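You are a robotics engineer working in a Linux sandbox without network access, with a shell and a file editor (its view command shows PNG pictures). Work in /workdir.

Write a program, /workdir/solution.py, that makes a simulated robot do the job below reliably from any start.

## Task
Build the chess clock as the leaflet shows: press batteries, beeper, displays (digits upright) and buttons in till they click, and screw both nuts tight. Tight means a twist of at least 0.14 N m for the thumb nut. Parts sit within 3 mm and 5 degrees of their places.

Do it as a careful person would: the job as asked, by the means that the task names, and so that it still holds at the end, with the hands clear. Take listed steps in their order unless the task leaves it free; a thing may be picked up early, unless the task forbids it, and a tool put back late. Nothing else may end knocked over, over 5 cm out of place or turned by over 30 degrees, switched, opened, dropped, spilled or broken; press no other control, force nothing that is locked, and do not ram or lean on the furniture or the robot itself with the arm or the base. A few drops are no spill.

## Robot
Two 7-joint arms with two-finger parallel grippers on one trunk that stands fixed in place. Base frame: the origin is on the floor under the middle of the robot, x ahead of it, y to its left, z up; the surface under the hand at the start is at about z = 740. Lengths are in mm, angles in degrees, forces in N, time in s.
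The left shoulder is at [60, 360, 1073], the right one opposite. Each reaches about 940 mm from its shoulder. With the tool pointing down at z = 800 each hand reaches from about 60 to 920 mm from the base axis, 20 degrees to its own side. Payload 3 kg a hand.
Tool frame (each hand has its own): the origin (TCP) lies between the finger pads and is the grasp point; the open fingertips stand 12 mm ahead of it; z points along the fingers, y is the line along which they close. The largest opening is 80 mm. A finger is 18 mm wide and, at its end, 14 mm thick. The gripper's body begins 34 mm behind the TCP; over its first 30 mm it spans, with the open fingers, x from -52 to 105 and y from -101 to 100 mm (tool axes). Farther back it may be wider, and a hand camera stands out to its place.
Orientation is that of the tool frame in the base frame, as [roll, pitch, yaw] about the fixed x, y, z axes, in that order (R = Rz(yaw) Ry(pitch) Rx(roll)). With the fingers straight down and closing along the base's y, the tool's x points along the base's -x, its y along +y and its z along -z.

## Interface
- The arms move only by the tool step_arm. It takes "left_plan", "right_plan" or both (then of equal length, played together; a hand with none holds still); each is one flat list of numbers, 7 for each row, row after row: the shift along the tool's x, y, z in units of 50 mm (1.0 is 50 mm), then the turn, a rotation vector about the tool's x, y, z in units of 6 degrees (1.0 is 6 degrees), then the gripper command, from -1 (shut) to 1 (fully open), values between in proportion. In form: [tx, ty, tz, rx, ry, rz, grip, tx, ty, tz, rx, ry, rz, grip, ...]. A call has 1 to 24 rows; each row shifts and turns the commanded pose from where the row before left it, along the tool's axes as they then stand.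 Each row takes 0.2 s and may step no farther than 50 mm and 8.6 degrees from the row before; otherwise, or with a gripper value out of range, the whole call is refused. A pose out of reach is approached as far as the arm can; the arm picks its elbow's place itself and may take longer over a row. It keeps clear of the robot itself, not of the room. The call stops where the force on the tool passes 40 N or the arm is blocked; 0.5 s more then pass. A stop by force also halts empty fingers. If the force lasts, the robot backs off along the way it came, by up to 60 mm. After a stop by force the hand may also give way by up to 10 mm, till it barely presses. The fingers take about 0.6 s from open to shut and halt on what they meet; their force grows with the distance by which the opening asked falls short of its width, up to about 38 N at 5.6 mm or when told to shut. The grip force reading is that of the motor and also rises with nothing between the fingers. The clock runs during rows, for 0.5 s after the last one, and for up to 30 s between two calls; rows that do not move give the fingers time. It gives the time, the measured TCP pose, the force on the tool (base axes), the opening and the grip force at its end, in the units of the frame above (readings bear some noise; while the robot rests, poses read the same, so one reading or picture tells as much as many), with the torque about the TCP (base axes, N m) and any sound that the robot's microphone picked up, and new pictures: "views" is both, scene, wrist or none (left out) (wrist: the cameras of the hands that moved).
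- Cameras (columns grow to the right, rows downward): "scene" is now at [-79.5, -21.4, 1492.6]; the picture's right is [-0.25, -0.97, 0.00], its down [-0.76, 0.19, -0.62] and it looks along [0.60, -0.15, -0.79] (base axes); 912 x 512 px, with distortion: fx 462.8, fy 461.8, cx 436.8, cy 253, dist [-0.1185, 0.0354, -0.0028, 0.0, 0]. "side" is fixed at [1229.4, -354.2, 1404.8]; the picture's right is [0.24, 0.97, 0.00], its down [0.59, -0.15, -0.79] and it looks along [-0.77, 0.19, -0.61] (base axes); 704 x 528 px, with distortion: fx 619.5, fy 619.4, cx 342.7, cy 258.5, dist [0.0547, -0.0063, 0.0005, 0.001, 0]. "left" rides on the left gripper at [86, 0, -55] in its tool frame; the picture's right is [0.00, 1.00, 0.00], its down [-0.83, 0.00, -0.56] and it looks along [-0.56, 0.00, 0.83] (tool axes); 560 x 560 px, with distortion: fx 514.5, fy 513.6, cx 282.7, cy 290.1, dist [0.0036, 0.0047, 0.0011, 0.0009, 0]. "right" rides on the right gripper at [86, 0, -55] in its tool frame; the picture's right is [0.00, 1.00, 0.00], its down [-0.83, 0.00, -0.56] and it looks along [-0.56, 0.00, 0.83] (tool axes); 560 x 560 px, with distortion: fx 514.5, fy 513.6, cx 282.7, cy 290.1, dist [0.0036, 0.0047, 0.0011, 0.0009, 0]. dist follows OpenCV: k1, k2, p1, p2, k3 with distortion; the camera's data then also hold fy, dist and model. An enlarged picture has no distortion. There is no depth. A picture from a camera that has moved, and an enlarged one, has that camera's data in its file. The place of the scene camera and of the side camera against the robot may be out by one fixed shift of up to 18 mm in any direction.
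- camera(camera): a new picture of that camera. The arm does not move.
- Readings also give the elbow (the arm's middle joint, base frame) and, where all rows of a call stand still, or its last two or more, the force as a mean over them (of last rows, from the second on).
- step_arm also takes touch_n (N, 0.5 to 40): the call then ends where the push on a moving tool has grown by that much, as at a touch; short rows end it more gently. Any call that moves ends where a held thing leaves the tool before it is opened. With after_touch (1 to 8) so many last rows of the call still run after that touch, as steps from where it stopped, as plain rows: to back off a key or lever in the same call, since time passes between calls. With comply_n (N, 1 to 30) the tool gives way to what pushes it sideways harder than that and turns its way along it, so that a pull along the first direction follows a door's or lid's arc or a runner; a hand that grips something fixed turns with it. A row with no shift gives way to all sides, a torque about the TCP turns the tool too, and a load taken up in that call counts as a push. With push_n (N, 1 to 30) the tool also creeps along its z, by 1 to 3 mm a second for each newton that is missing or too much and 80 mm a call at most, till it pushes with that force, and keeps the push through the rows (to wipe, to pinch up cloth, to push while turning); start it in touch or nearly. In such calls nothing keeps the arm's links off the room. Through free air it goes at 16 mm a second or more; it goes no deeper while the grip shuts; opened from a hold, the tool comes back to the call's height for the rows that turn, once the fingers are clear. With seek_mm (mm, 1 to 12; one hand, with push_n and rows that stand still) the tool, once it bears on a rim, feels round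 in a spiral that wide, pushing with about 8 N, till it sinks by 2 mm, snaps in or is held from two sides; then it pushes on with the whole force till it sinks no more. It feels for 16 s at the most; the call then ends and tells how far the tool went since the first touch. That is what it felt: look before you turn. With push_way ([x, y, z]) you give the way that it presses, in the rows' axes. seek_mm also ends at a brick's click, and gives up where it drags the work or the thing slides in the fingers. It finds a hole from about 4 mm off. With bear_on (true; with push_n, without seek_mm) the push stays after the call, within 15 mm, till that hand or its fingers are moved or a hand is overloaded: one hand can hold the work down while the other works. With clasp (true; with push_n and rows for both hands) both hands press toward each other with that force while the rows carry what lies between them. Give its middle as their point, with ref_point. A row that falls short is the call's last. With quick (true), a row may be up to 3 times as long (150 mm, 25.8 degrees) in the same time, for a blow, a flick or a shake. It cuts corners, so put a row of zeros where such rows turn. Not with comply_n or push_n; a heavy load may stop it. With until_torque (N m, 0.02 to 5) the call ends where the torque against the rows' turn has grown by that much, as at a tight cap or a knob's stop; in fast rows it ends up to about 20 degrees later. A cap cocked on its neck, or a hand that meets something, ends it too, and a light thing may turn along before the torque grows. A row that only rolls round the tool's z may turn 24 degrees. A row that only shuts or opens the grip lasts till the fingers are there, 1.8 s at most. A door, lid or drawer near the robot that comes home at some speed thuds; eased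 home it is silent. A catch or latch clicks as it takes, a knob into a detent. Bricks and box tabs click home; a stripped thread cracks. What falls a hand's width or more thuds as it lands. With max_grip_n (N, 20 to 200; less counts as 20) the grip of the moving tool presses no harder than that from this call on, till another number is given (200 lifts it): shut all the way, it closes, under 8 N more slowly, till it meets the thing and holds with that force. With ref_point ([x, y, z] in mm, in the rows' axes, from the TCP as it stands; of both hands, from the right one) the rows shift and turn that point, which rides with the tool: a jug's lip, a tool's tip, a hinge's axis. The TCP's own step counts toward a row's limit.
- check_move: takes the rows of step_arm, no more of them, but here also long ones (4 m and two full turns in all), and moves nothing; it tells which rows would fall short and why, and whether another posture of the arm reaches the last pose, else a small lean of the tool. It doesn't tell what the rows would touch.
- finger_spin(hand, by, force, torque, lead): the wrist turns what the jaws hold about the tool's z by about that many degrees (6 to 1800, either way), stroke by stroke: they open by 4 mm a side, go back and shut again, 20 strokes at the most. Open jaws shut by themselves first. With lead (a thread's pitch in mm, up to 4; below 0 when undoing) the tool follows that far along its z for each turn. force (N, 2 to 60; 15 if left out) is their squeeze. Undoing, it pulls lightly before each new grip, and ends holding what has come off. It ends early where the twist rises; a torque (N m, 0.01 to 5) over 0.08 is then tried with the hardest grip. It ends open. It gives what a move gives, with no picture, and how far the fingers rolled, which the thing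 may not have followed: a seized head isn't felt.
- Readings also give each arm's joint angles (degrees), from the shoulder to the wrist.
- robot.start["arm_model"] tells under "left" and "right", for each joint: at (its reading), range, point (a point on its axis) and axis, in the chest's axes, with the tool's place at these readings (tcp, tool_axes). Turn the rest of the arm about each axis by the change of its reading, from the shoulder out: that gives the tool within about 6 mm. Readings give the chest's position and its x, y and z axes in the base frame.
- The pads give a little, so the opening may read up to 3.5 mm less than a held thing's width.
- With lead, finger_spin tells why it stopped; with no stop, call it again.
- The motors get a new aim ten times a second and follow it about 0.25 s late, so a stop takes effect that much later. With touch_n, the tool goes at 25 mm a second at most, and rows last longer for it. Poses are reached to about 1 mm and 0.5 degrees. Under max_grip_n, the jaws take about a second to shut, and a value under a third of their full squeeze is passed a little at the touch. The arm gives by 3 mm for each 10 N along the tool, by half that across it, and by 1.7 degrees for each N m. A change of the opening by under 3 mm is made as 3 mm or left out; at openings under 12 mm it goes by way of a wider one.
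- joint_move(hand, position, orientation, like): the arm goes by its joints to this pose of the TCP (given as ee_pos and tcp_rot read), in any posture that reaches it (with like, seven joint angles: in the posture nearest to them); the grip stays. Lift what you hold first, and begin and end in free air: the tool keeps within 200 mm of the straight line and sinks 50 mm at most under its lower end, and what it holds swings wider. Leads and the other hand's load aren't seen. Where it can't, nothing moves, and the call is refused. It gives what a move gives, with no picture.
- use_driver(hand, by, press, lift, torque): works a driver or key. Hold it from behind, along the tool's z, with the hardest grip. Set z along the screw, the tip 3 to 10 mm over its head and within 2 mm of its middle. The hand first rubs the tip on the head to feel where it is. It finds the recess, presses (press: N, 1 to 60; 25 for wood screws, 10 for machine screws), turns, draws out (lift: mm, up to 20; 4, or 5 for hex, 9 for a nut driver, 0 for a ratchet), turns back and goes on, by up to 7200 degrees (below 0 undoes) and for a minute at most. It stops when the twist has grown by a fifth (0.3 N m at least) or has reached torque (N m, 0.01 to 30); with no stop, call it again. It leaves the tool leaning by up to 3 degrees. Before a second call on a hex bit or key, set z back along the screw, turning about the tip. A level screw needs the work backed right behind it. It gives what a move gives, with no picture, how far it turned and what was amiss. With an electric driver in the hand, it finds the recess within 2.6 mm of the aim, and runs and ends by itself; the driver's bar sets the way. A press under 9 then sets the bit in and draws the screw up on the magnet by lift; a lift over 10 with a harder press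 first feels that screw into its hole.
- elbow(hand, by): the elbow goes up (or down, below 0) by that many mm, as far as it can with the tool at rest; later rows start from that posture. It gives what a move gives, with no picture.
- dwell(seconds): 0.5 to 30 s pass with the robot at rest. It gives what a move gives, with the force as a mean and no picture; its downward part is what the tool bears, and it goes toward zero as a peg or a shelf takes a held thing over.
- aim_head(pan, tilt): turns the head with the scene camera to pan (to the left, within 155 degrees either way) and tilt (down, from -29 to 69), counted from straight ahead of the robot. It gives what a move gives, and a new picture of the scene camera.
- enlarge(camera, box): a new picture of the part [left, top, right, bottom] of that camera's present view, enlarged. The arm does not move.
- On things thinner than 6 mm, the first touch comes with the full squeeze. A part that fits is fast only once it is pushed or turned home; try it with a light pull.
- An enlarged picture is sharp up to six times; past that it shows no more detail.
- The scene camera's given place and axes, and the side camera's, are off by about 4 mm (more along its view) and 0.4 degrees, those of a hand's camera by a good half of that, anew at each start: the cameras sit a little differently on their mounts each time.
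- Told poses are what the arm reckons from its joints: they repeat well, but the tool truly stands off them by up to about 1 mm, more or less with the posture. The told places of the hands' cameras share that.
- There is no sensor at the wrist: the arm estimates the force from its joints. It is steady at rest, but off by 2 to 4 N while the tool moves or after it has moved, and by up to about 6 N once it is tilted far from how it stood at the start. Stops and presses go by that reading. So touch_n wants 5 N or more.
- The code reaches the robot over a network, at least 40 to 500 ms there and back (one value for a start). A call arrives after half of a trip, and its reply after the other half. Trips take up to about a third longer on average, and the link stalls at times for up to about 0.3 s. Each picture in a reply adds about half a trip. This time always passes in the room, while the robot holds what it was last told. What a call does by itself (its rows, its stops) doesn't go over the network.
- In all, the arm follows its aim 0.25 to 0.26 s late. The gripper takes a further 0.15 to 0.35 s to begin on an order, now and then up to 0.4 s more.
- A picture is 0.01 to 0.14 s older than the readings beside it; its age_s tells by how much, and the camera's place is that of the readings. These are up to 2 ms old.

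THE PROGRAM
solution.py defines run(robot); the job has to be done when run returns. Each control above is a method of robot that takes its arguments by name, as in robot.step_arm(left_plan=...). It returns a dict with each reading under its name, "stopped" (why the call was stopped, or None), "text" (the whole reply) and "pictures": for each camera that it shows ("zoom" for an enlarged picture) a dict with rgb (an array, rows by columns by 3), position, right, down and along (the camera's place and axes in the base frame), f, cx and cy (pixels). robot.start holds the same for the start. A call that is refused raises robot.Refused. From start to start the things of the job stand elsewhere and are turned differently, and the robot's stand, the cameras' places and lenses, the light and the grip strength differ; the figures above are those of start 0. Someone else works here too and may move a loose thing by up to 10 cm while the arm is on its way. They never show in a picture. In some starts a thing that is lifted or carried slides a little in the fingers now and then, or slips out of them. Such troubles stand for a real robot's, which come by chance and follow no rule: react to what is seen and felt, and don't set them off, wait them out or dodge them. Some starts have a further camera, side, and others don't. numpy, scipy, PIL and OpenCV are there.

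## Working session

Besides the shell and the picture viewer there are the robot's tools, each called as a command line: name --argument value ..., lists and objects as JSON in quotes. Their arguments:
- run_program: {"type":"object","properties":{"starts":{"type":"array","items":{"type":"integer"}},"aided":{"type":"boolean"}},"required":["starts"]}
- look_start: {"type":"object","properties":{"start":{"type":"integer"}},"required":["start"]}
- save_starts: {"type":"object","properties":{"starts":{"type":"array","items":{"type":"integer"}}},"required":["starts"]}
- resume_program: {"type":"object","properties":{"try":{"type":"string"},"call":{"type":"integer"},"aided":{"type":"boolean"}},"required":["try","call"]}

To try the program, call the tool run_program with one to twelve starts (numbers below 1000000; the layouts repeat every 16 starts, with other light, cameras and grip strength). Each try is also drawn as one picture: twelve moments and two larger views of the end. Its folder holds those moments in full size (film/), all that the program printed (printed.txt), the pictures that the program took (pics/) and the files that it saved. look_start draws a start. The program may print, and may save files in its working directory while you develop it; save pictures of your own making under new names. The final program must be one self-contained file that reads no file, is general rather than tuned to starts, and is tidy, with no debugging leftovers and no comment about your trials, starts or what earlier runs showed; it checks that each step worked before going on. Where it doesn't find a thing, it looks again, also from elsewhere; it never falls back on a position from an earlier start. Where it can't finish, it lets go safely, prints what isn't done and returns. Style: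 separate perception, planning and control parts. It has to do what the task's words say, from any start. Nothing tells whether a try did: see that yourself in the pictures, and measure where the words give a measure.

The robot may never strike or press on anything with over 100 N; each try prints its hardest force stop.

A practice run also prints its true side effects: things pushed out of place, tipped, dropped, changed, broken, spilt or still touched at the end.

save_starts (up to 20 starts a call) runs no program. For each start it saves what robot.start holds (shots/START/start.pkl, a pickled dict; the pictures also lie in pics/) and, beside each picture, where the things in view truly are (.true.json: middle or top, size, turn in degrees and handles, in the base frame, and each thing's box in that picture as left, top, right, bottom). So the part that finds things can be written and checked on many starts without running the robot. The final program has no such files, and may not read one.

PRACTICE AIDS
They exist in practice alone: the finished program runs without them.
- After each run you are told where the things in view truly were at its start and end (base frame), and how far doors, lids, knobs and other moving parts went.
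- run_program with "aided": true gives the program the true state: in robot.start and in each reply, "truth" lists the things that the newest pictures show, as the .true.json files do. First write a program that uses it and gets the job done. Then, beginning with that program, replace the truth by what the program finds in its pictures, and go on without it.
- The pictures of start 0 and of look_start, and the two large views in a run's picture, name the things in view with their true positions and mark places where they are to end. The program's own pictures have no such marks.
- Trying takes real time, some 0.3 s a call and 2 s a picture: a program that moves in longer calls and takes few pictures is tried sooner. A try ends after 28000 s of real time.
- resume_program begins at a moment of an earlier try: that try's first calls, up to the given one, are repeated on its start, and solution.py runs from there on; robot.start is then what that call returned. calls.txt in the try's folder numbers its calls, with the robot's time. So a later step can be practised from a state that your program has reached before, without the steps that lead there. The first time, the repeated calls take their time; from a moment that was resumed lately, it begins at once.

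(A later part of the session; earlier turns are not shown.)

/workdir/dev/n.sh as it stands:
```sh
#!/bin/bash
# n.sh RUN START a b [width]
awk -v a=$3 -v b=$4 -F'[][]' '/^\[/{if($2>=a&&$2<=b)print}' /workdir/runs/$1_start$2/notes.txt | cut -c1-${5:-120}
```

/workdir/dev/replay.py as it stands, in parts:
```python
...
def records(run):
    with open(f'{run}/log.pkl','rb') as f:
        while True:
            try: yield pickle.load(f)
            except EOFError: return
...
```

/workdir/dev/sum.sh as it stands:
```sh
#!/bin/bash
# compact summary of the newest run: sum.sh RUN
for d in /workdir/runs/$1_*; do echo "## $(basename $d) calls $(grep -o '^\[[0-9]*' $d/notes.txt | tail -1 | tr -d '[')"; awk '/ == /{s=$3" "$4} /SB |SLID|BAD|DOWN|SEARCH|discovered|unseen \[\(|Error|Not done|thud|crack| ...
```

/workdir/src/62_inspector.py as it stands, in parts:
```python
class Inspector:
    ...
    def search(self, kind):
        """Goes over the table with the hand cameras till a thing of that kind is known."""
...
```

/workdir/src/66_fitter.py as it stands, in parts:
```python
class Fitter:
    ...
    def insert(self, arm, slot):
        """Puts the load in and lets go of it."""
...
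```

```bash
cd /workdir; dev/sum.sh 049 | tail -n +151; cat tmp/stress.py; dev/n.sh 049 116 100 382 | cut -c1-200
```

```text
## 049_start122 calls 708
  beeper : [146]  SB the left arm was stopped: stopped in row 2 (left hand): the force on the tool passed its limit at 40 N (the readings are from after the stop
  left display: [231]  SB the left arm was stopped: forced drop: the held thing left the tool
  button 3: [442]  SB the right arm was stopped: forced drop: the held thing left the tool
  button 3: [454]  survey unseen [('button', 1)]
  button 3: [457]  discovered button [626.4, -323.1, 754.6] 90
  button 3: [477]  DOWN button right at [ 500.  -100.   746.5], turned 90.0, tilted 90.0
  button 3: [489]  SB the button is not where it was
  button 3: [499]  survey unseen [('button', 1)]
  button 3: [518]  SB the left arm was stopped: forced drop: the held thing left the tool
  button 3: [528]  survey unseen [('button', 1)]
  button 3: [531]  discovered button [597.1, -146.1, 746.5] 90
  button 3: [535]  SB there is no room for the fingers round the button
  button 3: [545]  survey unseen [('button', 1)]
  button 3: [549]  discovered button [598.2, -146.1, 746.5] 90
  button 3: [558]  SB there is no room for the fingers round the button
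  button 3: [570]  survey unseen [('button', 1)]
  button 3: [593]  DOWN button left at [560.    0.  746.5], turned -90.0, tilted 90.0
  button 3: [610]  SB the left arm was stopped: forced drop: the held thing left the tool
  button 3: [620]  survey unseen [('button', 1)]
  button 3: [627]  SB there is no room for the fingers round the button
  button 3: [637]  survey unseen [('button', 1)]
  button 3: [649]  SB the right arm fell short of its aim
  button 3: [659]  survey unseen [('button', 1)]
  button 3: [659]  SEARCH button
  button 3: [662]  discovered button [598.3, -76.8, 747.4] 83
  button 3: [662]  discovered button [687.0, -2.3, 746.5] 90
  button 3: [671]  SB there is no room for the fingers round the button
  button 3: [684]  survey unseen [('button', 1)]
  button 3: [684]  SEARCH button
  button 3: [689]  discovered button [598.3, -76.8, 747.1] 85
  button 3: [689]  discovered button [687.1, -2.4, 746.5] 90
  button 3: [708]  SB there is no room for the fingers round the button
  button 3: Not done: put the button 3 in; put the button 4 in; put the rocker bar in; put the cover in; put the left nut in; tighten the left nut; put the right 
## 049_start123 calls 343
  left display: [209]    ! step_arm thud 
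  left display: [209]  SB the left arm was stopped: forced drop: the held thing left the tool
  right display: [268]  SB the left arm was stopped: forced drop: the held thing left the tool
  right display: [269]    ! dwell thud 
  right display: [279]  SB the display is out of reach
  right display: [287]  SB the display is out of reach
  right display: [295]  SB the display is out of reach
  right display: [303]  SB the display is out of reach
  right display: [311]  SB the display is out of reach
  right display: [319]  SB the display is out of reach
  right display: [327]  SB the display is out of reach
  right display: [335]  SB the display is out of reach
  right display: [343]  SB the display is out of reach
  right display: Not done: put the right display in; put the button 1 in; put the button 2 in; put the button 3 in; put the button 4 in; put the rocker bar in; put the
## 049_start124 calls 629
  left display: [212]    ! step_arm thud 
  left display: [212]  SB the left arm was stopped: forced drop: the held thing left the tool
  left display: [228]  survey unseen [('display', 1)]
  left display: [246]  SB the left arm was stopped: forced drop: the held thing left the tool
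  left display: [263]  survey unseen [('display', 2)]
  left display: [263]  SEARCH display
  left display: [271]  discovered display [625.6, 82.6, 754.1] 2
  left display: [302]  SB the left arm was stopped: forced drop: the held thing left the tool
  left display: [319]  survey unseen [('display', 2)]
  left display: [319]  SEARCH display
  left display: [330]  discovered display [608.1, 73.6, 775.8] 8
  left display: [357]  SB the left arm was stopped: forced drop: the held thing left the tool
  left display: [373]  survey unseen [('display', 2)]
  left display: [373]  SEARCH display
  left display: [384]  discovered display [607.3, 73.6, 775.9] 8
  left display: [390]  discovered display [448.9, 57.7, 747.0] 1
  left display: [413]  SB the left arm was stopped: forced drop: the held thing left the tool
  left display: [431]  survey unseen [('display', 2)]
  left display: [431]  SEARCH display
  left display: [442]  discovered display [605.9, 76.4, 773.3] 15
  left display: [472]  SB the left arm was stopped: forced drop: the held thing left the tool
  left display: [488]  survey unseen [('display', 2)]
  left display: [488]  SEARCH display
  left display: [501]  discovered display [608.0, 76.5, 772.3] 14
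  left display: [531]  SB the left arm fell short of its aim
  left display: [542]  SB the left arm fell short of its aim
  left display: [550]  DOWN display left at [520.  70. 740.], turned 90.0, tilted 0.0
  left display: [567]  survey unseen [('display', 1)]
  left display: [570]  discovered display [437.5, 29.4, 747.0] 176
  left display: [593]  SB the right arm fell short of its aim
  left display: [604]  SB the right arm fell short of its aim
  left display: [612]  DOWN display right at [520.  70. 740.], turned -90.0, tilted 0.0
  left display: [629]  survey unseen [('display', 1)]
  left display: Not done: put the left display in; put the right display in; put the button 1 in; put the button 2 in; put the button 3 in; put the button 4 in; put t
## 049_start125 calls 1286
  right battery: [121]  SB the left arm was stopped: forced drop: the held thing left the tool
  right display: [296]  SB the right arm was stopped: forced drop: the held thing left the tool
  right display: [329]    ! step_arm thud 
  right display: [329]  SB the left arm was stopped: forced drop: the held thing left the tool
  right display: [370]  DOWN display right at [530. -10. 740.], turned 90.0, tilted 0.0
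  button 3: [536]  SB the right arm was stopped: stopped in row 14 (right hand): the held thing left the tool; the commanded pose is now the measured one
  button 3: [569]  SB the right arm was stopped: forced drop: the held thing left the tool
  button 3: [608]  DOWN button left at [730.   40.  746.5], turned -90.0, tilted 90.0
  button 4: [667]  SB there is no room for the fingers round the button
  button 4: [688]  SB the button is not where it was
  button 4: [704]  SEARCH button
  button 4: [707]  discovered button [597.3, -57.8, 750.6] 15
  button 4: [721]  SB the right arm fell short of its aim
  button 4: [754]  SB the right arm was stopped: forced drop: the held thing left the tool
  left nut: [902]  SB the right arm was stopped: forced drop: the held thing left the tool
  right nut: [1066]  SB the right nut does not go in
  white plunger: [1142]  SB the right arm was stopped: forced drop: the held thing left the tool
  black plunger: [1211]  SB the right arm was stopped: forced drop: the held thing left the tool
## 049_start126 calls 1412
  right battery: [111]  DOWN battery left at [500.  130.  747.2], turned -90.0, tilted 90.0
  right battery: [132]  SB the left arm was stopped: forced drop: the held thing left the tool
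  right battery: [142]  survey unseen [('battery', 1)]
  right battery: [142]  SEARCH battery
  right battery: [145]  discovered battery [678.4, 61.0, 756.1] 99
  beeper : [204]  SB the right arm was stopped: forced drop: the held thing left the tool
  beeper : [214]  survey unseen [('beeper', 1)]
  beeper : [214]  SEARCH beeper
  beeper : [223]  discovered beeper [639.2, 52.7, 754.5] 0
  beeper : [251]  SB the left arm was stopped: forced drop: the held thing left the tool
  beeper : [263]  survey unseen [('beeper', 1)]
  beeper : [263]  SEARCH beeper
  beeper : [266]  discovered beeper [456.3, 110.8, 748.0] 90
  beeper : [271]  SB the beeper is not where it was
  beeper : [281]  survey unseen [('beeper', 1)]
  beeper : [281]  SEARCH beeper
  beeper : [284]  discovered beeper [456.4, 110.8, 748.0] 90
  beeper : [289]  SB the beeper is not where it was
  beeper : [299]  survey unseen [('beeper', 1)]
  beeper : [299]  SEARCH beeper
  beeper : [302]  discovered beeper [456.5, 111.3, 748.0] 90
  beeper : [307]  SB the beeper is not where it was
  beeper : [317]  survey unseen [('beeper', 1)]
  beeper : [317]  SEARCH beeper
  beeper : [320]  discovered beeper [456.4, 111.1, 748.0] 90
  beeper : [323]  SB the beeper is not where it was
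  beeper : [333]  survey unseen [('beeper', 1)]
  beeper : [333]  SEARCH beeper
  beeper : [342]  discovered beeper [638.9, 52.9, 754.5] 0
  button 3: [631]  SB the right arm was stopped: forced drop: the held thing left the tool
  button 4: [725]  DOWN button right at [650.  -60.  746.5], turned 90.0, tilted 90.0
  button 4: [765]  SB the left arm was stopped: forced drop: the held thing left the tool
  button 4: [775]  survey unseen [('button', 1)]
  button 4: [775]  SEARCH button
  button 4: [778]  discovered button [555.8, 47.3, 778.1] 7
  button 4: [797]  held button [1.5, 0.0, -1.7, 0.2, 1.4, 0.0] sup0.87 SLID
  left nut: [970]  SB the left nut does not get tight
  left nut: [1046]  SB the left nut does not get tight
  right nut: [1107]  SB the left arm was stopped: forced drop: the held thing left the tool
  right nut: [1137]  SB the right arm was stopped: forced drop: the held thing left the tool
  right nut: [1164]    ! step_arm thud 
  right nut: [1164]  SB the left arm was stopped: forced drop: the held thing left the tool
  right nut: [1192]  SB the left arm was stopped: stopped in row 4 (left hand): the held thing left the tool; the commanded pose is now the measured one
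  right nut: [1219]  SB the left arm was stopped: forced drop: the held thing left the tool
## 049_start127 calls 878
  left display: [198]  SB the left arm was stopped: forced drop: the held thing left the tool
  button 1: [314]  SB the right arm was stopped: forced drop: the held thing left the tool
  button 1: [345]  SB the left arm was stopped: forced drop: the held thing left the tool
  button 1: [355]  survey unseen [('button', 1)]
  button 2: [427]  SB the right arm was stopped: forced drop: the held thing left the tool
  button 2: [437]  survey unseen [('button', 1)]
  button 2: [440]  discovered button [606.6, -20.4, 757.1] 180
  button 2: [454]  SB the right arm was stopped: forced drop: the held thing left the tool
  button 2: [466]  survey unseen [('button', 1)]
  button 2: [470]  discovered button [606.3, -20.8, 757.0] 180
  button 3: [530]  SB there is no room for the fingers round the button
  button 3: [540]  survey unseen [('button', 1)]
  button 3: [543]  discovered button [606.8, -20.8, 758.1] 180
  button 3: [563]  DOWN button right at [540.   20.  746.5], turned 90.0, tilted 90.0
  button 3: [579]  SB there is no room for the fingers round the button
  button 3: [589]  survey unseen [('button', 1)]
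  button 3: [592]  discovered button [597.0, -27.4, 757.1] 180
  button 4: [666]  SB the fingers closed to 0.0 mm on the button
  button 4: [676]  survey unseen [('button', 1)]
  button 4: [676]  SEARCH button
  button 4: [679]  discovered button [597.5, -32.3, 757.2] 9
  button 4: [684]  SB the button is not where it was
  button 4: [694]  survey unseen [('button', 1)]
  button 4: [694]  SEARCH button
  button 4: [697]  discovered button [598.1, -35.2, 746.5] 90
  button 4: [711]  SB there is no room for the fingers round the button
  button 4: [721]  survey unseen [('button', 1)]
  button 4: [721]  SEARCH button
  button 4: [724]  discovered button [600.8, -31.2, 752.6] 90
  button 4: [727]  SB the button is not where it was
  button 4: [737]  survey unseen [('button', 1)]
  button 4: [737]  SEARCH button
  button 4: [740]  discovered button [599.3, -32.2, 746.6] 90
  button 4: [754]  SB there is no room for the fingers round the button
  button 4: [764]  survey unseen [('button', 1)]
  button 4: [764]  SEARCH button
  button 4: [767]  discovered button [600.9, -30.2, 752.4] 90
  button 4: [779]  SB there is no room for the fingers round the button
  button 4: [789]  survey unseen [('button', 1)]
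  button 4: [789]  SEARCH button
  button 4: [792]  discovered button [599.4, -31.0, 749.8] 102
  button 4: [806]  SB there is no room for the fingers round the button
  button 4: [816]  survey unseen [('button', 1)]
  button 4: [816]  SEARCH button
  button 4: [819]  discovered button [599.5, -34.1, 749.0] 102
  button 4: [833]  SB there is no room for the fingers round the button
  button 4: [843]  survey unseen [('button', 1)]
  button 4: [843]  SEARCH button
  button 4: [846]  discovered button [598.2, -32.6, 744.8] 100
  button 4: [853]  SB there is no room for the fingers round the button
  button 4: [863]  survey unseen [('button', 1)]
  button 4: [863]  SEARCH button
  button 4: [866]  discovered button [598.5, -32.6, 744.5] 100
  button 4: [878]  SB there is no room for the fingers round the button
  button 4: Not done: put the button 4 in; put the rocker bar in; put the cover in; put the left nut in; tighten the left nut; put the right nut in; tighten the r

# ---- stress layer: forced drops during carries
import random as _random
_rng=_random.Random()
@wrap_method(Handler,'pick_up')
def _(old,self,things,slot=None):
    DBG['slip']=None
    arm=old(self,things,slot); k=arm.load.kind
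    if 'seed' not in DBG: DBG['seed']=1; _rng.seed(str(r1(self.world.clock.pose.p)))
    if slot and (k.round or k is DISPLAY) and _rng.random()<P_DROP: DBG['slip']=_rng.randint(2,26)
    return arm
_play=Arm.play
def _stress_play(self,poses,**options):
    n=DBG.get('slip')
    if n is None or not self.load or options: return _play(self,poses,**options)
    if len(poses)<=n: DBG['slip']=n-len(poses); return _play(self,poses,**options)
    DBG['slip']=None; first=max(0,n-20)
    if first:
        s=_play(self,poses[:first])
        if s: return s
    part=poses[first:n+4]; plan=[]
    for i,(last,pose) in enumerate(zip([self.aim,*part],part)):
        step=last.inverse()@pose; o=0 if first+i<n else min(self.load.width+5,80)
        plan+=[float(v) for v in (*step.p/50,*turn_of(step.R)/6,o/40-1)]
    kind=self.load.kind; self.opening=min(self.load.width+5,80)
    self.command('step_arm',part[-1],**{f'{self.name}_plan':plan}); self.load=None; self.aim=self.pose
    at=poses[min(n+1,len(poses)-1)].p; W=DBG['job'].world
    note(' DROP',kind.name,r1(at-[0,0,740]),'clock frame',r1(W.clock.pose.inverse()(at)[:2]))
    return 'forced drop: the held thing left the tool'
Arm.play=_stress_play
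P_DROP=0.4
[101]  close [0.4, -0.1, -0.2, -0.0, -0.0, -0.0] sup0.89
[106]  grip right battery 12.9 at [-0.3, 0.0, 8.3] err [0.3, 0.2, -0.3, 0.0, -0.2, 0.2]
[109]  DROP battery [656.1, -69.7, 152.9] clock frame [40.5, 46.0]
[109]  SB the right arm was stopped: forced drop: the held thing left the tool
[125]  survey unseen []
[125] == right battery
[125]  pick battery right 6 [605.7, -69.7, 754.8]
[132]  measured battery [595.8, -68.1, 761.8] tilt90.5 d [-0.2, -1.9, 4.1] sup [0.84, 0.85]
[135]  close [0.2, -0.0, 0.0, -0.0, 0.0, 0.0] sup0.85
[140]  grip right battery 13.3 at [0.2, 0.0, 7.4] err [-0.2, -0.6, 0.6, 0.2, -0.0, -0.1]
[143]  DROP battery [655.8, -68.0, 152.1] clock frame [39.8, 46.0]
[143]  SB the right arm was stopped: forced drop: the held thing left the tool
[159]  survey unseen []
[159] == right battery
[159]  pick battery right 63 [647.5, -40.9, 747.2]
[166]  measured battery [633.2, -43.0, 763.8] tilt71.1 d [0.4, -0.4, 7.3] sup [0.86, 0.45]
[166]  SB there is no room for the fingers round the battery
[182]  survey unseen []
[182] == right battery
[182]  pick battery right 63 [640.2, -40.0, 754.2]
[189]  measured battery [632.6, -42.7, 763.0] tilt70.1 d [-0.6, -0.4, 7.8] sup [0.77, 0.74]
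[194]  SB the right arm fell short of its aim
[210]  survey unseen []
[210] == right battery
[210]  pick battery right 63 [649.5, -42.3, 747.1]
[217]  measured battery [632.4, -42.9, 763.7] tilt75.9 d [1.7, -1.1, 8.8] sup [0.83, 0.68]
[222]  SB there is no room for the fingers round the battery
[225]  swing [2.9, -20.8, -34.5, 140.1, -13.6, 57.8, -22.4] [-31.2, -16.9, -1.7, 140.3, -0.6, 56.6, -32.5]
[240]  survey unseen []
[240] == right battery
[240]  pick battery right 63 [649.7, -43.1, 747.0]
[247]  measured battery [632.4, -42.6, 763.6] tilt77.4 d [1.6, -1.1, 7.2] sup [0.8, 0.61]
[252]  SB there is no room for the fingers round the battery
[268]  survey unseen []
[268] == right battery
[268]  pick battery right 63 [643.8, -43.7, 754.5]
[275]  measured battery [632.0, -42.6, 763.9] tilt85.4 d [4.5, -2.8, 14.6] sup [0.86, 0.6]
[280]  SB there is no room for the fingers round the battery
[296]  survey unseen []
[296] == right battery
[296]  pick battery right 63 [644.2, -43.6, 754.6]
[303]  measured battery [632.4, -42.7, 765.1] tilt93.2 d [3.5, -2.1, 9.2] sup [0.89, 0.83]
[308]  SB there is no room for the fingers round the battery
[311]  swing [-1.4, -19.5, -30.1, 139.7, -11.4, 58.0, -24.1] [-31.2, -16.9, -1.7, 140.3, -0.6, 56.6, -32.5]
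[326]  survey unseen []
[326] == right battery
[326]  pick battery right 36 [646.4, -44.1, 754.4]
[333]  measured battery [632.2, -42.4, 766.1] tilt110.6 d [-1.9, -5.0, 12.1] sup [0.72, 0.86]
[335]  swing [-12.1, 28.8, 35.2, 123.2, -47.0, 12.4, -86.1] [22.6, 22.7, 5.0, 126.5, 6.5, 6.5, -126.3]
[338]  close [-0.6, 0.1, 0.2, 0.1, 0.1, 0.1] sup0.92
[343]  grip right battery 12.9 at [-21.1, 0.0, 13.5] err [0.6, 0.2, 0.6, 0.2, 0.2, -0.1]
[347]  held battery [0.1, -0.2, -0.2, 0.0, -0.1, 0.1] sup0.93 
[348]  DROP battery [510.1, 53.3, 51.0] clock frame [-81.6, -99.7]
[348]  SB the right arm was stopped: forced drop: the held thing left the tool
[365]  survey unseen []
[365] == right battery
[365]  pick battery left 7 [510.4, 28.8, 747.5]
[372]  measured battery [510.6, 27.7, 747.3] tilt90.0 d [0.5, -0.2, -0.0] sup [0.77, 0.92]
[375]  close [-0.2, 0.1, 0.1, -0.0, 0.0, -0.0] sup0.88
[382]  SB the fingers closed to 0.0 mm on the battery
```

```bash
cd /workdir; ls runs 2>/dev/null | tail -3; cat dev/n.sh dev/sum.sh; for s in 116 117 118 119 120 121 122 123 124 125 126 127; do echo "## $s"; dev/n.sh 049 $s 0 2000 | grep -E "DROP" | cut -c1-120; done
```

```text
049_start125
049_start126
049_start127
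#!/bin/bash
# n.sh RUN START a b [width]
awk -v a=$3 -v b=$4 -F'[][]' '/^\[/{if($2>=a&&$2<=b)print}' /workdir/runs/$1_start$2/notes.txt | cut -c1-${5:-120}
#!/bin/bash
# compact summary of the newest run: sum.sh RUN
for d in /workdir/runs/$1_*; do echo "## $(basename $d) calls $(grep -o '^\[[0-9]*' $d/notes.txt | tail -1 | tr -d '[')"; awk '/ == /{s=$3" "$4} /SB |SLID|BAD|DOWN|SEARCH|discovered|unseen \[\(|Error|Not done|thud|crack|line [0-9]/{print "  " s ": " substr($0,1,'${2:-150}')}' $d/notes.txt; done
## 116
[109]  DROP battery [656.1, -69.7, 152.9] clock frame [40.5, 46.0]
[143]  DROP battery [655.8, -68.0, 152.1] clock frame [39.8, 46.0]
[348]  DROP battery [510.1, 53.3, 51.0] clock frame [-81.6, -99.7]
## 117
[102]  DROP battery [569.1, 30.2, 78.5] clock frame [-124.9, -11.5]
[137]  DROP battery [575.4, -132.7, 49.1] clock frame [38.2, -13.7]
[280]  DROP display [587.6, 6.1, 148.3] clock frame [-100.1, 7.5]
[340]  DROP display [523.7, -82.5, 158.6] clock frame [-14.9, -61.8]
## 118
[72]  DROP battery [581.0, -62.0, 76.9] clock frame [-65.7, 78.9]
[130]  DROP battery [573.1, -171.3, 113.9] clock frame [39.6, 46.0]
## 119
[199]  DROP battery [616.6, 139.0, 76.2] clock frame [-128.3, -24.5]
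[230]  DROP battery [627.0, 49.6, 83.7] clock frame [-40.1, -13.9]
[266]  DROP battery [627.0, 50.0, 40.8] clock frame [-40.6, -13.8]
[424]  DROP display [535.8, 200.8, 91.6] clock frame [-189.9, -106.0]
[743]  DROP button [608.4, -27.3, 108.2] clock frame [38.6, -32.4]
[1041]  DROP nut [620.1, -17.2, 85.8] clock frame [29.3, -20.2]
## 120
[412]  DROP display [567.1, 132.6, 54.3] clock frame [-42.7, -1.7]
[523]  DROP button [634.3, -76.6, 76.0] clock frame [166.9, 60.4]
[662]  DROP button [658.5, -53.8, 74.0] clock frame [145.0, 84.8]
[690]  DROP button [670.0, 41.2, 73.4] clock frame [49.7, 98.9]
[879]  DROP button [727.7, 59.6, 57.4] clock frame [33.0, 156.4]
[1250]  DROP black plunger [586.2, 9.1, 121.6] clock frame [77.5, 10.3]
## 121
[106]  DROP battery [658.7, -17.1, 56.3] clock frame [38.0, -13.8]
## 122
[231]  DROP display [656.5, 14.2, 70.6] clock frame [-43.4, -2.0]
[442]  DROP button [646.4, -38.1, 97.4] clock frame [7.8, -13.2]
[518]  DROP button [620.0, 0.0, 130.0] clock frame [-29.1, -37.6]
[610]  DROP button [620.0, 0.0, 79.4] clock frame [-30.1, -39.0]
## 123
[209]  DROP display [687.0, 121.2, 129.9] clock frame [-124.2, -147.9]
[268]  DROP display [509.4, 3.6, 149.6] clock frame [45.4, -18.6]
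## 124
[212]  DROP display [613.4, 87.5, 172.1] clock frame [-42.5, 14.9]
[246]  DROP display [614.9, 70.1, 136.0] clock frame [-39.3, -2.2]
[302]  DROP display [612.6, 69.6, 56.0] clock frame [-43.8, -2.2]
[357]  DROP display [613.4, 69.3, 60.9] clock frame [-42.6, -2.2]
[413]  DROP display [612.8, 69.7, 61.4] clock frame [-43.8, -2.3]
[472]  DROP display [612.3, 69.3, 52.8] clock frame [-44.2, -2.7]
## 125
[121]  DROP battery [619.1, -1.2, 44.3] clock frame [40.4, -14.0]
[296]  DROP display [636.1, 46.4, 142.5] clock frame [-7.2, 1.7]
[329]  DROP display [647.8, 13.8, 186.5] clock frame [24.5, 14.7]
[569]  DROP button [598.3, -42.5, 88.5] clock frame [83.2, -33.9]
[754]  DROP button [598.8, -6.9, 90.3] clock frame [47.6, -34.7]
[902]  DROP nut [604.4, 113.5, 78.4] clock frame [-73.0, -32.3]
[1142]  DROP white plunger [674.1, -294.9, 71.9] clock frame [338.8, 58.4]
[1211]  DROP black plunger [633.3, -104.0, 95.9] clock frame [147.3, 13.5]
## 126
[132]  DROP battery [677.4, 60.4, 84.0] clock frame [39.9, -14.1]
[204]  DROP beeper [638.6, 51.6, 36.9] clock frame [-0.2, -14.2]
[251]  DROP beeper [638.1, 52.6, 31.4] clock frame [-0.5, -14.1]
[631]  DROP button [620.0, 0.0, 77.9] clock frame [-28.4, -62.3]
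[765]  DROP button [624.9, 48.0, 142.6] clock frame [-14.2, -15.4]
[1107]  DROP nut [735.4, -8.2, 89.1] clock frame [101.4, -82.3]
[1137]  DROP nut [690.0, -31.5, 69.7] clock frame [54.1, -102.1]
[1164]  DROP nut [652.0, -15.2, 119.5] clock frame [17.8, -82.5]
[1219]  DROP nut [697.4, 26.5, 86.4] clock frame [66.5, -44.9]
## 127
[198]  DROP display [608.6, 296.0, 111.4] clock frame [51.1, -288.2]
[314]  DROP button [625.3, -38.9, 83.1] clock frame [48.0, 47.7]
[345]  DROP button [620.0, 0.0, 81.6] clock frame [52.1, 9.1]
[427]  DROP button [562.1, -84.6, 76.1] clock frame [112.6, 91.9]
[454]  DROP button [586.6, -39.6, 93.0] clock frame [86.8, 46.5]
```

```bash
cd /workdir; cat src/66_fitter*; cat src/10_geometry*; cat dev/drops.py
```

```text
class Fitter:
    """Puts the part that a hand holds into its place in the clock."""

    AROUND = list(itertools.product(range(-4, 5), repeat=2))
    ALONG = [(0, 0), (1, 0), (-1, 0), (2, 0), (-2, 0), (3, 0), (-3, 0)]
    TRIES = 21
    PITCH = 0.8                             # of the nuts' thread
    TWISTS = (0.35, 0.28, 0.22)             # N m; well over the 0.14 asked for, as the reading is noisy

    def __init__(self, crew, inspector, handler):
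        self.crew, self.inspector, self.handler, self.world = crew, inspector, handler, crew.world
        self.clicked = set()

    def placement(self, arm, slot):
        placement = self.crew.planner().placement(arm, arm.load, slot)
        if placement is None:
            raise Setback(f"the {slot.name} cannot be put in as it is held")
        return placement.pose

    def check_load(self, arm, slot):
        """Measures how the load sits in the fingers, and makes sure that it can still go in so."""
        if self.inspector.check_load(arm):
            self.placement(arm, slot)

    def align(self, arm, slot):
        """Brings the load over its slot; returns its place and the case's frame."""
        clock = self.world.clock
        place = self.placement(arm, slot)
        lookout = self.crew.planner().clock_lookout(arm, arm.load.tool_for(clock.pose @ place), clock.pose(place.p))
        if lookout is None:
            raise Setback("there is no room to look at the clock")
        self.crew.travel(arm, lookout)
        self.check_load(arm, slot)
        views = self.inspector.find_clock(arm)
        tool = arm.load.tool_for(clock.pose @ place)
        arm.move(tool.lifted(90), tool.lifted(slot.entry + 20))
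        self.check_load(arm, slot)
        return place, self.world.guided_frame(self.inspector.find_clock(arm, views), slot.base)

    def lower(self, arm, slot, tool, frame):
        """Lets the load down into its guides; where it meets their rims, it tries round the deepest spot so far."""
        spots, deepest, least = list(self.ALONG if slot.kind is BATTERY else self.AROUND), (0, 0), np.inf
        arm.glide(tool.lifted(slot.entry + 2.5), -Z_AXIS)
        for attempt in range(min(len(spots), self.TRIES)):
            spot = spots.pop(int(np.linalg.norm(np.subtract(spots, deepest), axis=1).argmin()))
            if attempt:
                beside = tool.shifted(0.7 * frame.R @ [*spot, 0]).lifted(arm.height_over(tool))
                arm.move(arm.aim.lifted(5), beside.lifted(5), beside.lifted(2), shift=1.5)
            arm.feel(-(arm.height_over(tool) + 3.5) * Z_AXIS, 6, 1.2)
            if arm.height_over(tool) < slot.catch:
                return
            if arm.height_over(tool) < least - 1.5:
                deepest, least = spot, arm.height_over(tool)
        raise Setback(f"the {slot.name} does not go in")

    def press(self, arm, slot, forces):
        """Presses harder and harder till the part clicks."""
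        for force in forces:
            if not self.crew.link.clicks:
                with contextlib.suppress(Setback):
                    arm.feel(-(slot.catch + 2 + force / 2) * Z_AXIS, force, 1.0)
        if self.crew.link.clicks:
            self.clicked.add(slot)

    def spin(self, arm):
        """Gives the nut between the fingers three turns and leaves it; tells whether it has come down."""
        stopped = arm.command("finger_spin", None, hand=arm.name, by=1080, force=15, torque=0.2, lead=self.PITCH)
        arm.load, arm.opening = None, max(arm.width, 28)
        arm.move(arm.aim.lifted(25), shift=6)
        return arm.expect(stopped, "twist")

    def insert(self, arm, slot):
        """Puts the load in and lets go of it."""
        place, frame = self.align(arm, slot)
        self.crew.link.clicks = 0
        self.lower(arm, slot, arm.load.tool_for(frame @ place), frame)
        self.world.seat(slot, place)
        if slot.kind is NUT:
            self.spin(arm)
            return
        if slot.kind in CLICKING:
            self.press(arm, slot, (12, 20, 28))
        self.handler.release(arm)

    def reach_for(self, slot, height, opening):
        """Brings a hand to a height over a seated part's top, by a new picture; returns its arm."""
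        clock, point = self.world.clock, slot.top + height * Z_AXIS
        arm = self.crew.bring_over(clock.pose(point), opening, 50)
        self.inspector.find_clock(arm)
        self.handler.reach_in(arm, Pose(clock.pose(point), arm.aim.R), 15)
        return arm

    def settle(self, slot):
        """Makes sure that a part sits in its place, and presses it home if it has not clicked yet."""
        if slot not in self.clicked and not self.inspector.check_seat(slot):
            self.world.seat(slot, None)
            raise Setback(f"the {slot.name} does not sit in its place")
        if slot.kind in CLICKING and slot not in self.clicked:
            arm = self.reach_for(slot, FINGERTIP + slot.catch + 1, 0)
            self.crew.link.clicks = 0
            self.press(arm, slot, (20, 28, 34))
            arm.move(arm.pose.lifted(25), shift=6)
            if slot not in self.clicked:
                self.world.seat(slot, None)
                raise Setback(f"the {slot.name} does not click")

    def tighten(self, slot):
        """Screws a nut down and gives it a last twist, bearing on it so that the clock does not turn."""
        if not any(self.spin(self.reach_for(slot, 6.8, 30)) for _ in range(6)):
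            raise Setback(f"the {slot.name} does not come down")
        for torque in self.TWISTS:
            arm = self.reach_for(slot, 4.3, 30)
            arm.set_opening(0)
            gripped = arm.width > 16
            rows = [arm.aim @ flat_pose([0, 0, 0], angle) for angle in range(3, 31, 3)]
            stopped = arm.play(rows, until_torque=torque, push_n=12) if gripped else ""
            arm.aim = arm.pose
            self.handler.release(arm, 11)
            if arm.expect(stopped, "torque"):
                return
        raise Setback(f"the {slot.name} does not get tight")


# ======================================================================================
# Geometry
# ======================================================================================

X_AXIS, Y_AXIS, Z_AXIS = np.eye(3)


def unit(v):
    v = np.asarray(v, float)
    return v / np.maximum(np.linalg.norm(v, axis=-1, keepdims=True), 1e-9)


def turn(rotvec):
    """Rotation matrix of a rotation vector in degrees."""
    return Rotation.from_rotvec(np.asarray(rotvec, float), degrees=True).as_matrix()


def turn_of(rot):
    """Rotation vector, in degrees, of a rotation matrix."""
    return Rotation.from_matrix(rot).as_rotvec(degrees=True)


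def angle_between(a, b):
    return float(np.degrees(np.arccos(np.clip(unit(a) @ unit(b), -1.0, 1.0))))


def wrap(angle, period=360.0):
    return (angle + period / 2) % period - period / 2


def heading(v):
    return float(np.degrees(np.arctan2(v[1], v[0])))


def level(angle):
    """Horizontal unit vector with the given heading."""
    return np.array([np.cos(np.radians(angle)), np.sin(np.radians(angle)), 0.0])


def shortest_turn(a, b):
    """The smallest rotation that takes direction a to direction b."""
    axis = np.cross(unit(a), unit(b))
    if np.linalg.norm(axis) < 1e-9:
        axis = np.cross(a, X_AXIS if abs(unit(a)[0]) < 0.9 else Y_AXIS)
    return turn(unit(axis) * angle_between(a, b))


class Pose:
    """A rigid transform: position p and rotation matrix R."""

    def __init__(self, p=(0, 0, 0), rot=None):
        self.p = np.array(p, float)
        self.R = np.eye(3) if rot is None else np.array(rot, float)

    def __matmul__(self, other):
        return Pose(self.R @ other.p + self.p, self.R @ other.R)

    def __call__(self, points):
        return np.asarray(points, float) @ self.R.T + self.p

    def inverse(self):
        return Pose(-self.R.T @ self.p, self.R.T)

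    def shifted(self, shift):
        return Pose(self.p + np.asarray(shift, float), self.R)

    def lifted(self, height):
        return self.shifted([0, 0, height])

    def advanced(self, distance):
        """Shifted along its own z."""
        return self.shifted(self.R[:, 2] * distance)

    def nudged(self, step):
        """Shifted by step[:3] and turned about its own origin by step[3:] (outer axes)."""
        return Pose(self.p + step[:3], turn(step[3:]) @ self.R)

    def offset_from(self, other):
        """The step for which other.nudged(step) is this pose."""
        return np.r_[self.p - other.p, turn_of(self.R @ other.R.T)]

    def towards(self, other, share):
        return self.nudged(other.offset_from(self) * share)

    @property
    def yaw(self):
        return heading(self.R[:, 0])

    @property
    def tilt(self):
        return angle_between(self.R[:, 2], Z_AXIS)


def subdivided(poses, shift, angle):
    """The poses with so many between them that no step is longer, or turns farther, than that."""
    steps = [poses[0]]
    for last, pose in itertools.pairwise(poses):
        step = pose.offset_from(last)
        count = int(max(np.linalg.norm(step[:3]) / shift, np.linalg.norm(step[3:]) / angle)) + 1
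        steps += [last.towards(pose, (index + 1) / count) for index in range(count)]
    return steps


def flat_pose(p, yaw):
    return Pose(p, turn([0, 0, yaw]))


def tool_axes(yaw, lean=0.0):
    """Fingers down. At yaw 0 the hand camera is nearest the robot; lean raises the camera."""
    return turn([0, 0, yaw]) @ np.diag([-1.0, 1.0, -1.0]) @ turn([0, lean, 0])


import sys,glob,re,pickle,numpy as np; sys.path.insert(0,'/workdir/dev')
from replay import records
out=[]
for run in sorted(glob.glob('/workdir/runs/0[34][0-9]_start*')):
    try: N=open(run+'/notes.txt').read().split('\n')
    except: continue
    idx=[i for i,l in enumerate(N) if ' SB ' in l and 'left the tool' in l]
    if not idx: continue
    L={n:(name,k,r) for n,name,k,r in records(run)}
    for i in idx:
        n=int(N[i][1:N[i].index(']')]); arm=re.search('the (left|right) arm',N[i])[1]
        g=[l for l in N[:i] if ' grip ' in l][-1]; kind=re.search(r'grip \w+ ([a-z ]+) \d',g)[1]
        p=np.array(L[n][2][arm+'_ee_pos'])
        T0=[t for m in range(n,0,-1) if m in L and isinstance(L[m][2],dict) and L[m][0]=='aim_head' for t in [L[m][2].get('truth')]][:1]
        T1=[t for m in range(n,n+30) if m in L and isinstance(L[m][2],dict) and L[m][0]=='aim_head' for t in [L[m][2].get('truth')]][:1]
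        if not T1 or not T1[0] or not T0 or not T0[0]: continue
        key=kind.split()[-1] if 'plunger' not in kind else kind
        old=[np.array(t['centre']) for t in T0[0] if key in t['name']]; case=[np.array(t['centre']) for t in T1[0] if 'case' in t['name']]
        new=[np.array(t['centre']) for t in T1[0] if key in t['name']]
        new=[c for c in new if all(np.linalg.norm(c-o)>8 for o in old) and (c[2]<765 or not case or np.linalg.norm((c-case[0])[:2])>60)] or new
        d=min((np.linalg.norm((c-p)[:2]) for c in new),default=-1)
        out.append((kind,round(p[2]-740),round(d),run[-12:]))
for k in sorted({o[0] for o in out}): print(k,sorted((h,d) for kk,h,d,_ in out if kk==k))
```

```bash
cd /workdir; cat dev/replay.py | head -40; cat > dev/drops2.py <<'E'
import sys,glob,re,pickle,numpy as np; sys.path.insert(0,'/workdir/dev')
from replay import records
for run in sorted(glob.glob('/workdir/runs/0[234][0-9]_start*')):
    try: N=open(run+'/notes.txt').read().split('\n')
    except: continue
    idx=[i for i,l in enumerate(N) if ' SB ' in l and 'left the tool' in l and 'forced' not in l]
    if not idx: continue
    try: L={n:(name,k,r) for n,name,k,r in records(run)}
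    except Exception as e: continue
    for i in idx:
        n=int(N[i][1:N[i].index(']')]); arm=re.search('the (left|right) arm',N[i])[1]
        g=[l for l in N[:i] if ' grip ' in l][-1]; kind=re.search(r'grip \w+ ([a-z ]+) \d',g)[1]; gn=int(g[1:g.index(']')])
        if n not in L or gn not in L: continue
        p=np.array(L[n][2][arm+'_ee_pos']); p0=np.array(L[gn][2][arm+'_ee_pos'])
        case=[t for m in range(n,0,-1) if m in L and isinstance(L[m][2],dict) for t in (L[m][2].get('truth') or []) if 'case' in t['name']][:1]
        if case:
            c=np.array(case[0]['centre']); a=np.radians(case[0].get('yaw',case[0].get('turn',0))); d=p-c
            q=[round(d[0]*np.cos(a)+d[1]*np.sin(a)),round(-d[0]*np.sin(a)+d[1]*np.cos(a))]
        else: q=None
        print(run[-13:],kind,'calls after grip',n-gn,'dist',round(np.linalg.norm((p-p0)[:2])),'h',round(p[2]-740),'clock',q,'OVER' if q and abs(q[0])<105 and abs(q[1])<70 else '')
E
python dev/drops2.py
```

```text
"""python dev/replay.py RUN [extra files]: runs src+extras offline against the logged replies (cwd tmp/rp)."""
import sys,os,glob,pickle,cv2,shutil
def records(run):
    with open(f'{run}/log.pkl','rb') as f:
        while True:
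            try: yield pickle.load(f)
            except EOFError: return
class End(BaseException): pass
class Fake:
    class Refused(Exception): pass
    def __init__(s,run,first=0):
        s.run=run; s.L=list(records(run)); s.i=0; s.files=dict(zip([n for n,_,_,r in s.L if not isinstance(r,str) and r['pictures']],sorted({int(os.path.basename(f).split('_')[0]) for f in glob.glob(run+'/pics/*.png')}))); s.start=s.fill(s.L[0]); s.i=first
        if first: s.start={**s.start,**{k:v for k,v in s.L[first][3].items() if k!='pictures'}}
    def fill(s,rec):
        n,_,_,r=rec
        if isinstance(r,str): raise s.Refused(r)
        for c,p in r['pictures'].items(): p['rgb']=cv2.imread(f'{s.run}/pics/{s.files[n]:03d}_{c}.png')[...,::-1]
        return r
    def __getattr__(s,name):
        def call(**k):
            s.i+=1
            if s.i>=len(s.L) or s.L[s.i][1]!=name: raise End(f'replay ends at {s.i}: wanted {name}, had {s.L[s.i][1] if s.i<len(s.L) else None}')
            return s.fill(s.L[s.i])
        return call
def load(*extra):
    g={}
    for f in sorted(glob.glob('/workdir/src/*.py'))+['/workdir/dev/debug.py',*extra]: exec(compile(open(f).read(),f,'exec'),g)
    g['DBG']['replay']=True; shutil.rmtree('/workdir/tmp/rp',ignore_errors=True); os.makedirs('/workdir/tmp/rp'); os.chdir('/workdir/tmp/rp'); return g
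if __name__=='__main__':
    run=os.path.abspath(sys.argv[1]); g=load(*[os.path.abspath(f) for f in sys.argv[2:]])
    try: g['run'](Fake(run))
    except End as e: print(e)
ns/030_start0 button calls after grip 5 dist 160 h 130 clock [86, 73] 
ns/030_start1 beeper calls after grip 88 dist 313 h 166 clock [100, 166] 
ns/030_start3 battery calls after grip 4 dist 26 h 135 clock [-185, -183] 
ns/031_start0 display calls after grip 2 dist 329 h 130 clock [33, 89] 
ns/031_start0 nut calls after grip 2 dist 145 h 119 clock [11, 134] 
ns/031_start3 button calls after grip 2 dist 18 h 84 clock [-77, -166] 
ns/031_start3 battery calls after grip 2 dist 107 h 84 clock [-7, 96] 
ns/031_start7 board calls after grip 2 dist 120 h 116 clock [-90, 66] OVER
s/032_start44 display calls after grip 2 dist 88 h 102 clock [-14, 244] 
s/032_start47 cover calls after grip 2 dist 69 h 100 clock [-10, 234] 
s/032_start47 cover calls after grip 2 dist 104 h 108 clock [22, 182] 
040_start1069 button calls after grip 11 dist 139 h 61 clock [-48, -95] 
040_start1073 nut calls after grip 2 dist 1 h 53 clock [169, 251] 
s/040_start43 button calls after grip 2 dist 1 h 47 clock [22, -120] 
s/040_start43 white plunger calls after grip 2 dist 1 h 105 clock [-128, 303] 
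s/040_start47 black plunger calls after grip 2 dist 228 h 148 clock [86, 212] 
s/042_start62 display calls after grip 1 dist 6 h 60 clock [3, 157] 
s/042_start62 nut calls after grip 2 dist 0 h 94 clock [23, -109] 
s/042_start63 battery calls after grip 2 dist 136 h 105 clock [7, -19] OVER
s/042_start63 button calls after grip 2 dist 98 h 122 clock [106, 1] 
s/042_start67 nut calls after grip 7 dist 251 h 52 clock [-176, -243] 
s/042_start67 display calls after grip 2 dist 78 h 100 clock [-4, -333] 
s/042_start70 battery calls after grip 1 dist 1 h 45 clock [-89, 174] 
s/042_start70 battery calls after grip 1 dist 0 h 47 clock [-89, 172] 
s/042_start70 display calls after grip 2 dist 15 h 94 clock [-273, 193] 
s/042_start70 nut calls after grip 2 dist 0 h 93 clock [169, -185] 
s/042_start72 cover calls after grip 2 dist 143 h 117 clock [208, 163] 
s/047_start64 button calls after grip 2 dist 84 h 110 clock [37, 124] 
s/047_start64 button calls after grip 2 dist 49 h 108 clock [-60, 102] 
s/047_start64 button calls after grip 2 dist 46 h 106 clock [-54, 167] 
s/047_start69 cover calls after grip 2 dist 30 h 100 clock [217, 131] 
s/047_start69 black plunger calls after grip 2 dist 108 h 141 clock [238, 42] 
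s/047_start83 battery calls after grip 2 dist 1 h 85 clock [-78, -101] 
s/047_start83 black plunger calls after grip 2 dist 40 h 135 clock [81, 306] 
s/047_start87 cover calls after grip 2 dist 176 h 114 clock [134, -174] 
s/047_start87 white plunger calls after grip 1 dist 6 h 69 clock [192, -134] 
s/047_start87 black plunger calls after grip 2 dist 148 h 150 clock [133, -58] 
/049_start119 button calls after grip 2 dist 49 h 77 clock [11, -80] 
/049_start119 nut calls after grip 2 dist 102 h 56 clock [219, -11] 
/049_start120 battery calls after grip 2 dist 230 h 79 clock [39, -14] OVER
/049_start120 board calls after grip 1 dist 7 h 60 clock [-311, 39] 
/049_start125 button calls after grip 2 dist 94 h 64 clock [187, -26] 
/049_start126 nut calls after grip 1 dist 1 h 48 clock [-1, -111] 
```

```bash
cd /workdir; dev/n.sh 049 126 885 1085 170 | head -90
```

```text
[890]  measured nut [775.3, -195.9, 746.7] tilt0.0 d [0.1, 0.1, -0.3] sup [0.59, 0.83]
[893]  close [-0.2, 0.3, 0.1, 0.0, -0.0, -0.0] sup0.86
[898]  grip right nut 19.2 at [-0.8, 0.0, 18.2] err [0.7, -0.1, 0.3, -0.1, 0.0, 0.1]
[902]  held nut [0.1, 0.2, -0.1, 0.0, -0.0, 0.0] sup0.82 
[903]  clock [-0.2, -0.3, -0.3, 0.0] sup [0.74]
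[905]  held nut [0.2, 0.2, -0.1, 0.0, -0.0, 0.0] sup0.84 
[906]  clock [-0.0, 0.0, 0.0, -0.0] sup [0.73, 0.56]
[906]  frame [0.0, 0.0, 0.0, 0.0, 0.0, 0.0]
[910]   feel 6 True [-0.6, -0.0, 4.0] F [-0.8, 0.4, -0.6] w 19.2
[911] [568.8, 17.1, 804.1]     ['fingers rolled: 1050.0', 'strokes: 7']
[919]  clock [-4.1, -1.1, 0.2, 1.1] sup [0.41, 0.41]
[919]  seat left nut [0.0, 0.2, 0.2, 0.5, 0.4, -0.0] sup0.75 
[922]  clock [0.3, -1.2, -0.4, -1.1] sup [0.51]
[927] [569.7, 14.2, 801.0]     ['fingers rolled: 1080.0', 'strokes: 7']
[931]  clock [1.7, -1.7, 0.3, 1.1] sup [0.59]
[936]    ! finger_spin  the twist at the wrist rose to the torque asked for
[936] [569.7, 13.6, 801.8]     ['fingers rolled: 356.0', 'strokes: 5', 'stopped: the twist at the wrist rose to the torque asked for']
[940]  clock [-0.1, -0.3, 0.0, 0.1] sup [0.6]
[951]  clock [0.1, 0.1, -0.1, -0.0] sup [0.61]
[962]  clock [-0.4, 0.5, 0.0, -0.4] sup [0.59]
[970]  SB the left nut does not get tight
[973]  swing [4.5, -21.4, -35.9, 140.4, -14.6, 58.3, -21.6] [-31.2, -16.9, -1.7, 140.3, -0.6, 56.6, -32.5]
[982]  survey unseen []
[985]  clock [-0.2, -0.2, -0.3, 0.0] sup [0.61]
[990] [565.1, 18.0, 804.5]     ['fingers rolled: 810.0', 'strokes: 7']
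[993]  swing [-3.8, 30.1, 40.4, 112.0, -26.0, 47.5, -117.0] [32.1, 23.4, 2.0, 113.1, -1.2, 43.6, -133.2]
[996]  clock [-1.7, -0.2, 0.2, -1.9] sup [0.71]
[1001] [559.2, 23.2, 802.6]     ['fingers rolled: 489.0', 'strokes: 8']
[1005]  clock [-3.1, 1.9, -0.3, -3.7] sup [0.62]
[1010]    ! finger_spin  the twist at the wrist rose to the torque asked for
[1010] [558.2, 24.5, 803.4]     ['fingers rolled: 244.0', 'strokes: 5', 'stopped: the twist at the wrist rose to the torque asked for']
[1013]  swing [-2.5, 27.4, 38.1, 115.0, -23.6, 45.2, -124.1] [31.8, 21.9, 2.1, 115.9, -1.1, 42.2, -139.0]
[1016]  clock [-0.8, 0.2, -0.4, -0.6] sup [0.65]
[1027]  clock [-0.0, -0.1, 0.2, -0.0] sup [0.65]
[1038]  clock [0.0, 0.1, -0.1, 0.0] sup [0.64]
[1046]  SB the left nut does not get tight
[1057]  survey unseen []
[1060]  clock [0.2, 0.2, -0.3, 0.1] sup [0.66]
[1065]    ! finger_spin  the twist at the wrist rose to the torque asked for
[1065] [556.9, 26.3, 803.6]     ['fingers rolled: 482.0', 'strokes: 5', 'stopped: the twist at the wrist rose to the torque asked for']
[1068]  swing [-11.3, 31.4, 47.9, 114.7, -31.4, 47.8, -119.8] [31.7, 21.7, 2.1, 116.2, -1.1, 42.1, -139.8]
[1071]  clock [-1.6, -0.2, -0.3, -0.8] sup [0.65]
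[1082]  clock [0.5, -0.2, -0.1, -0.1] sup [0.63]
```

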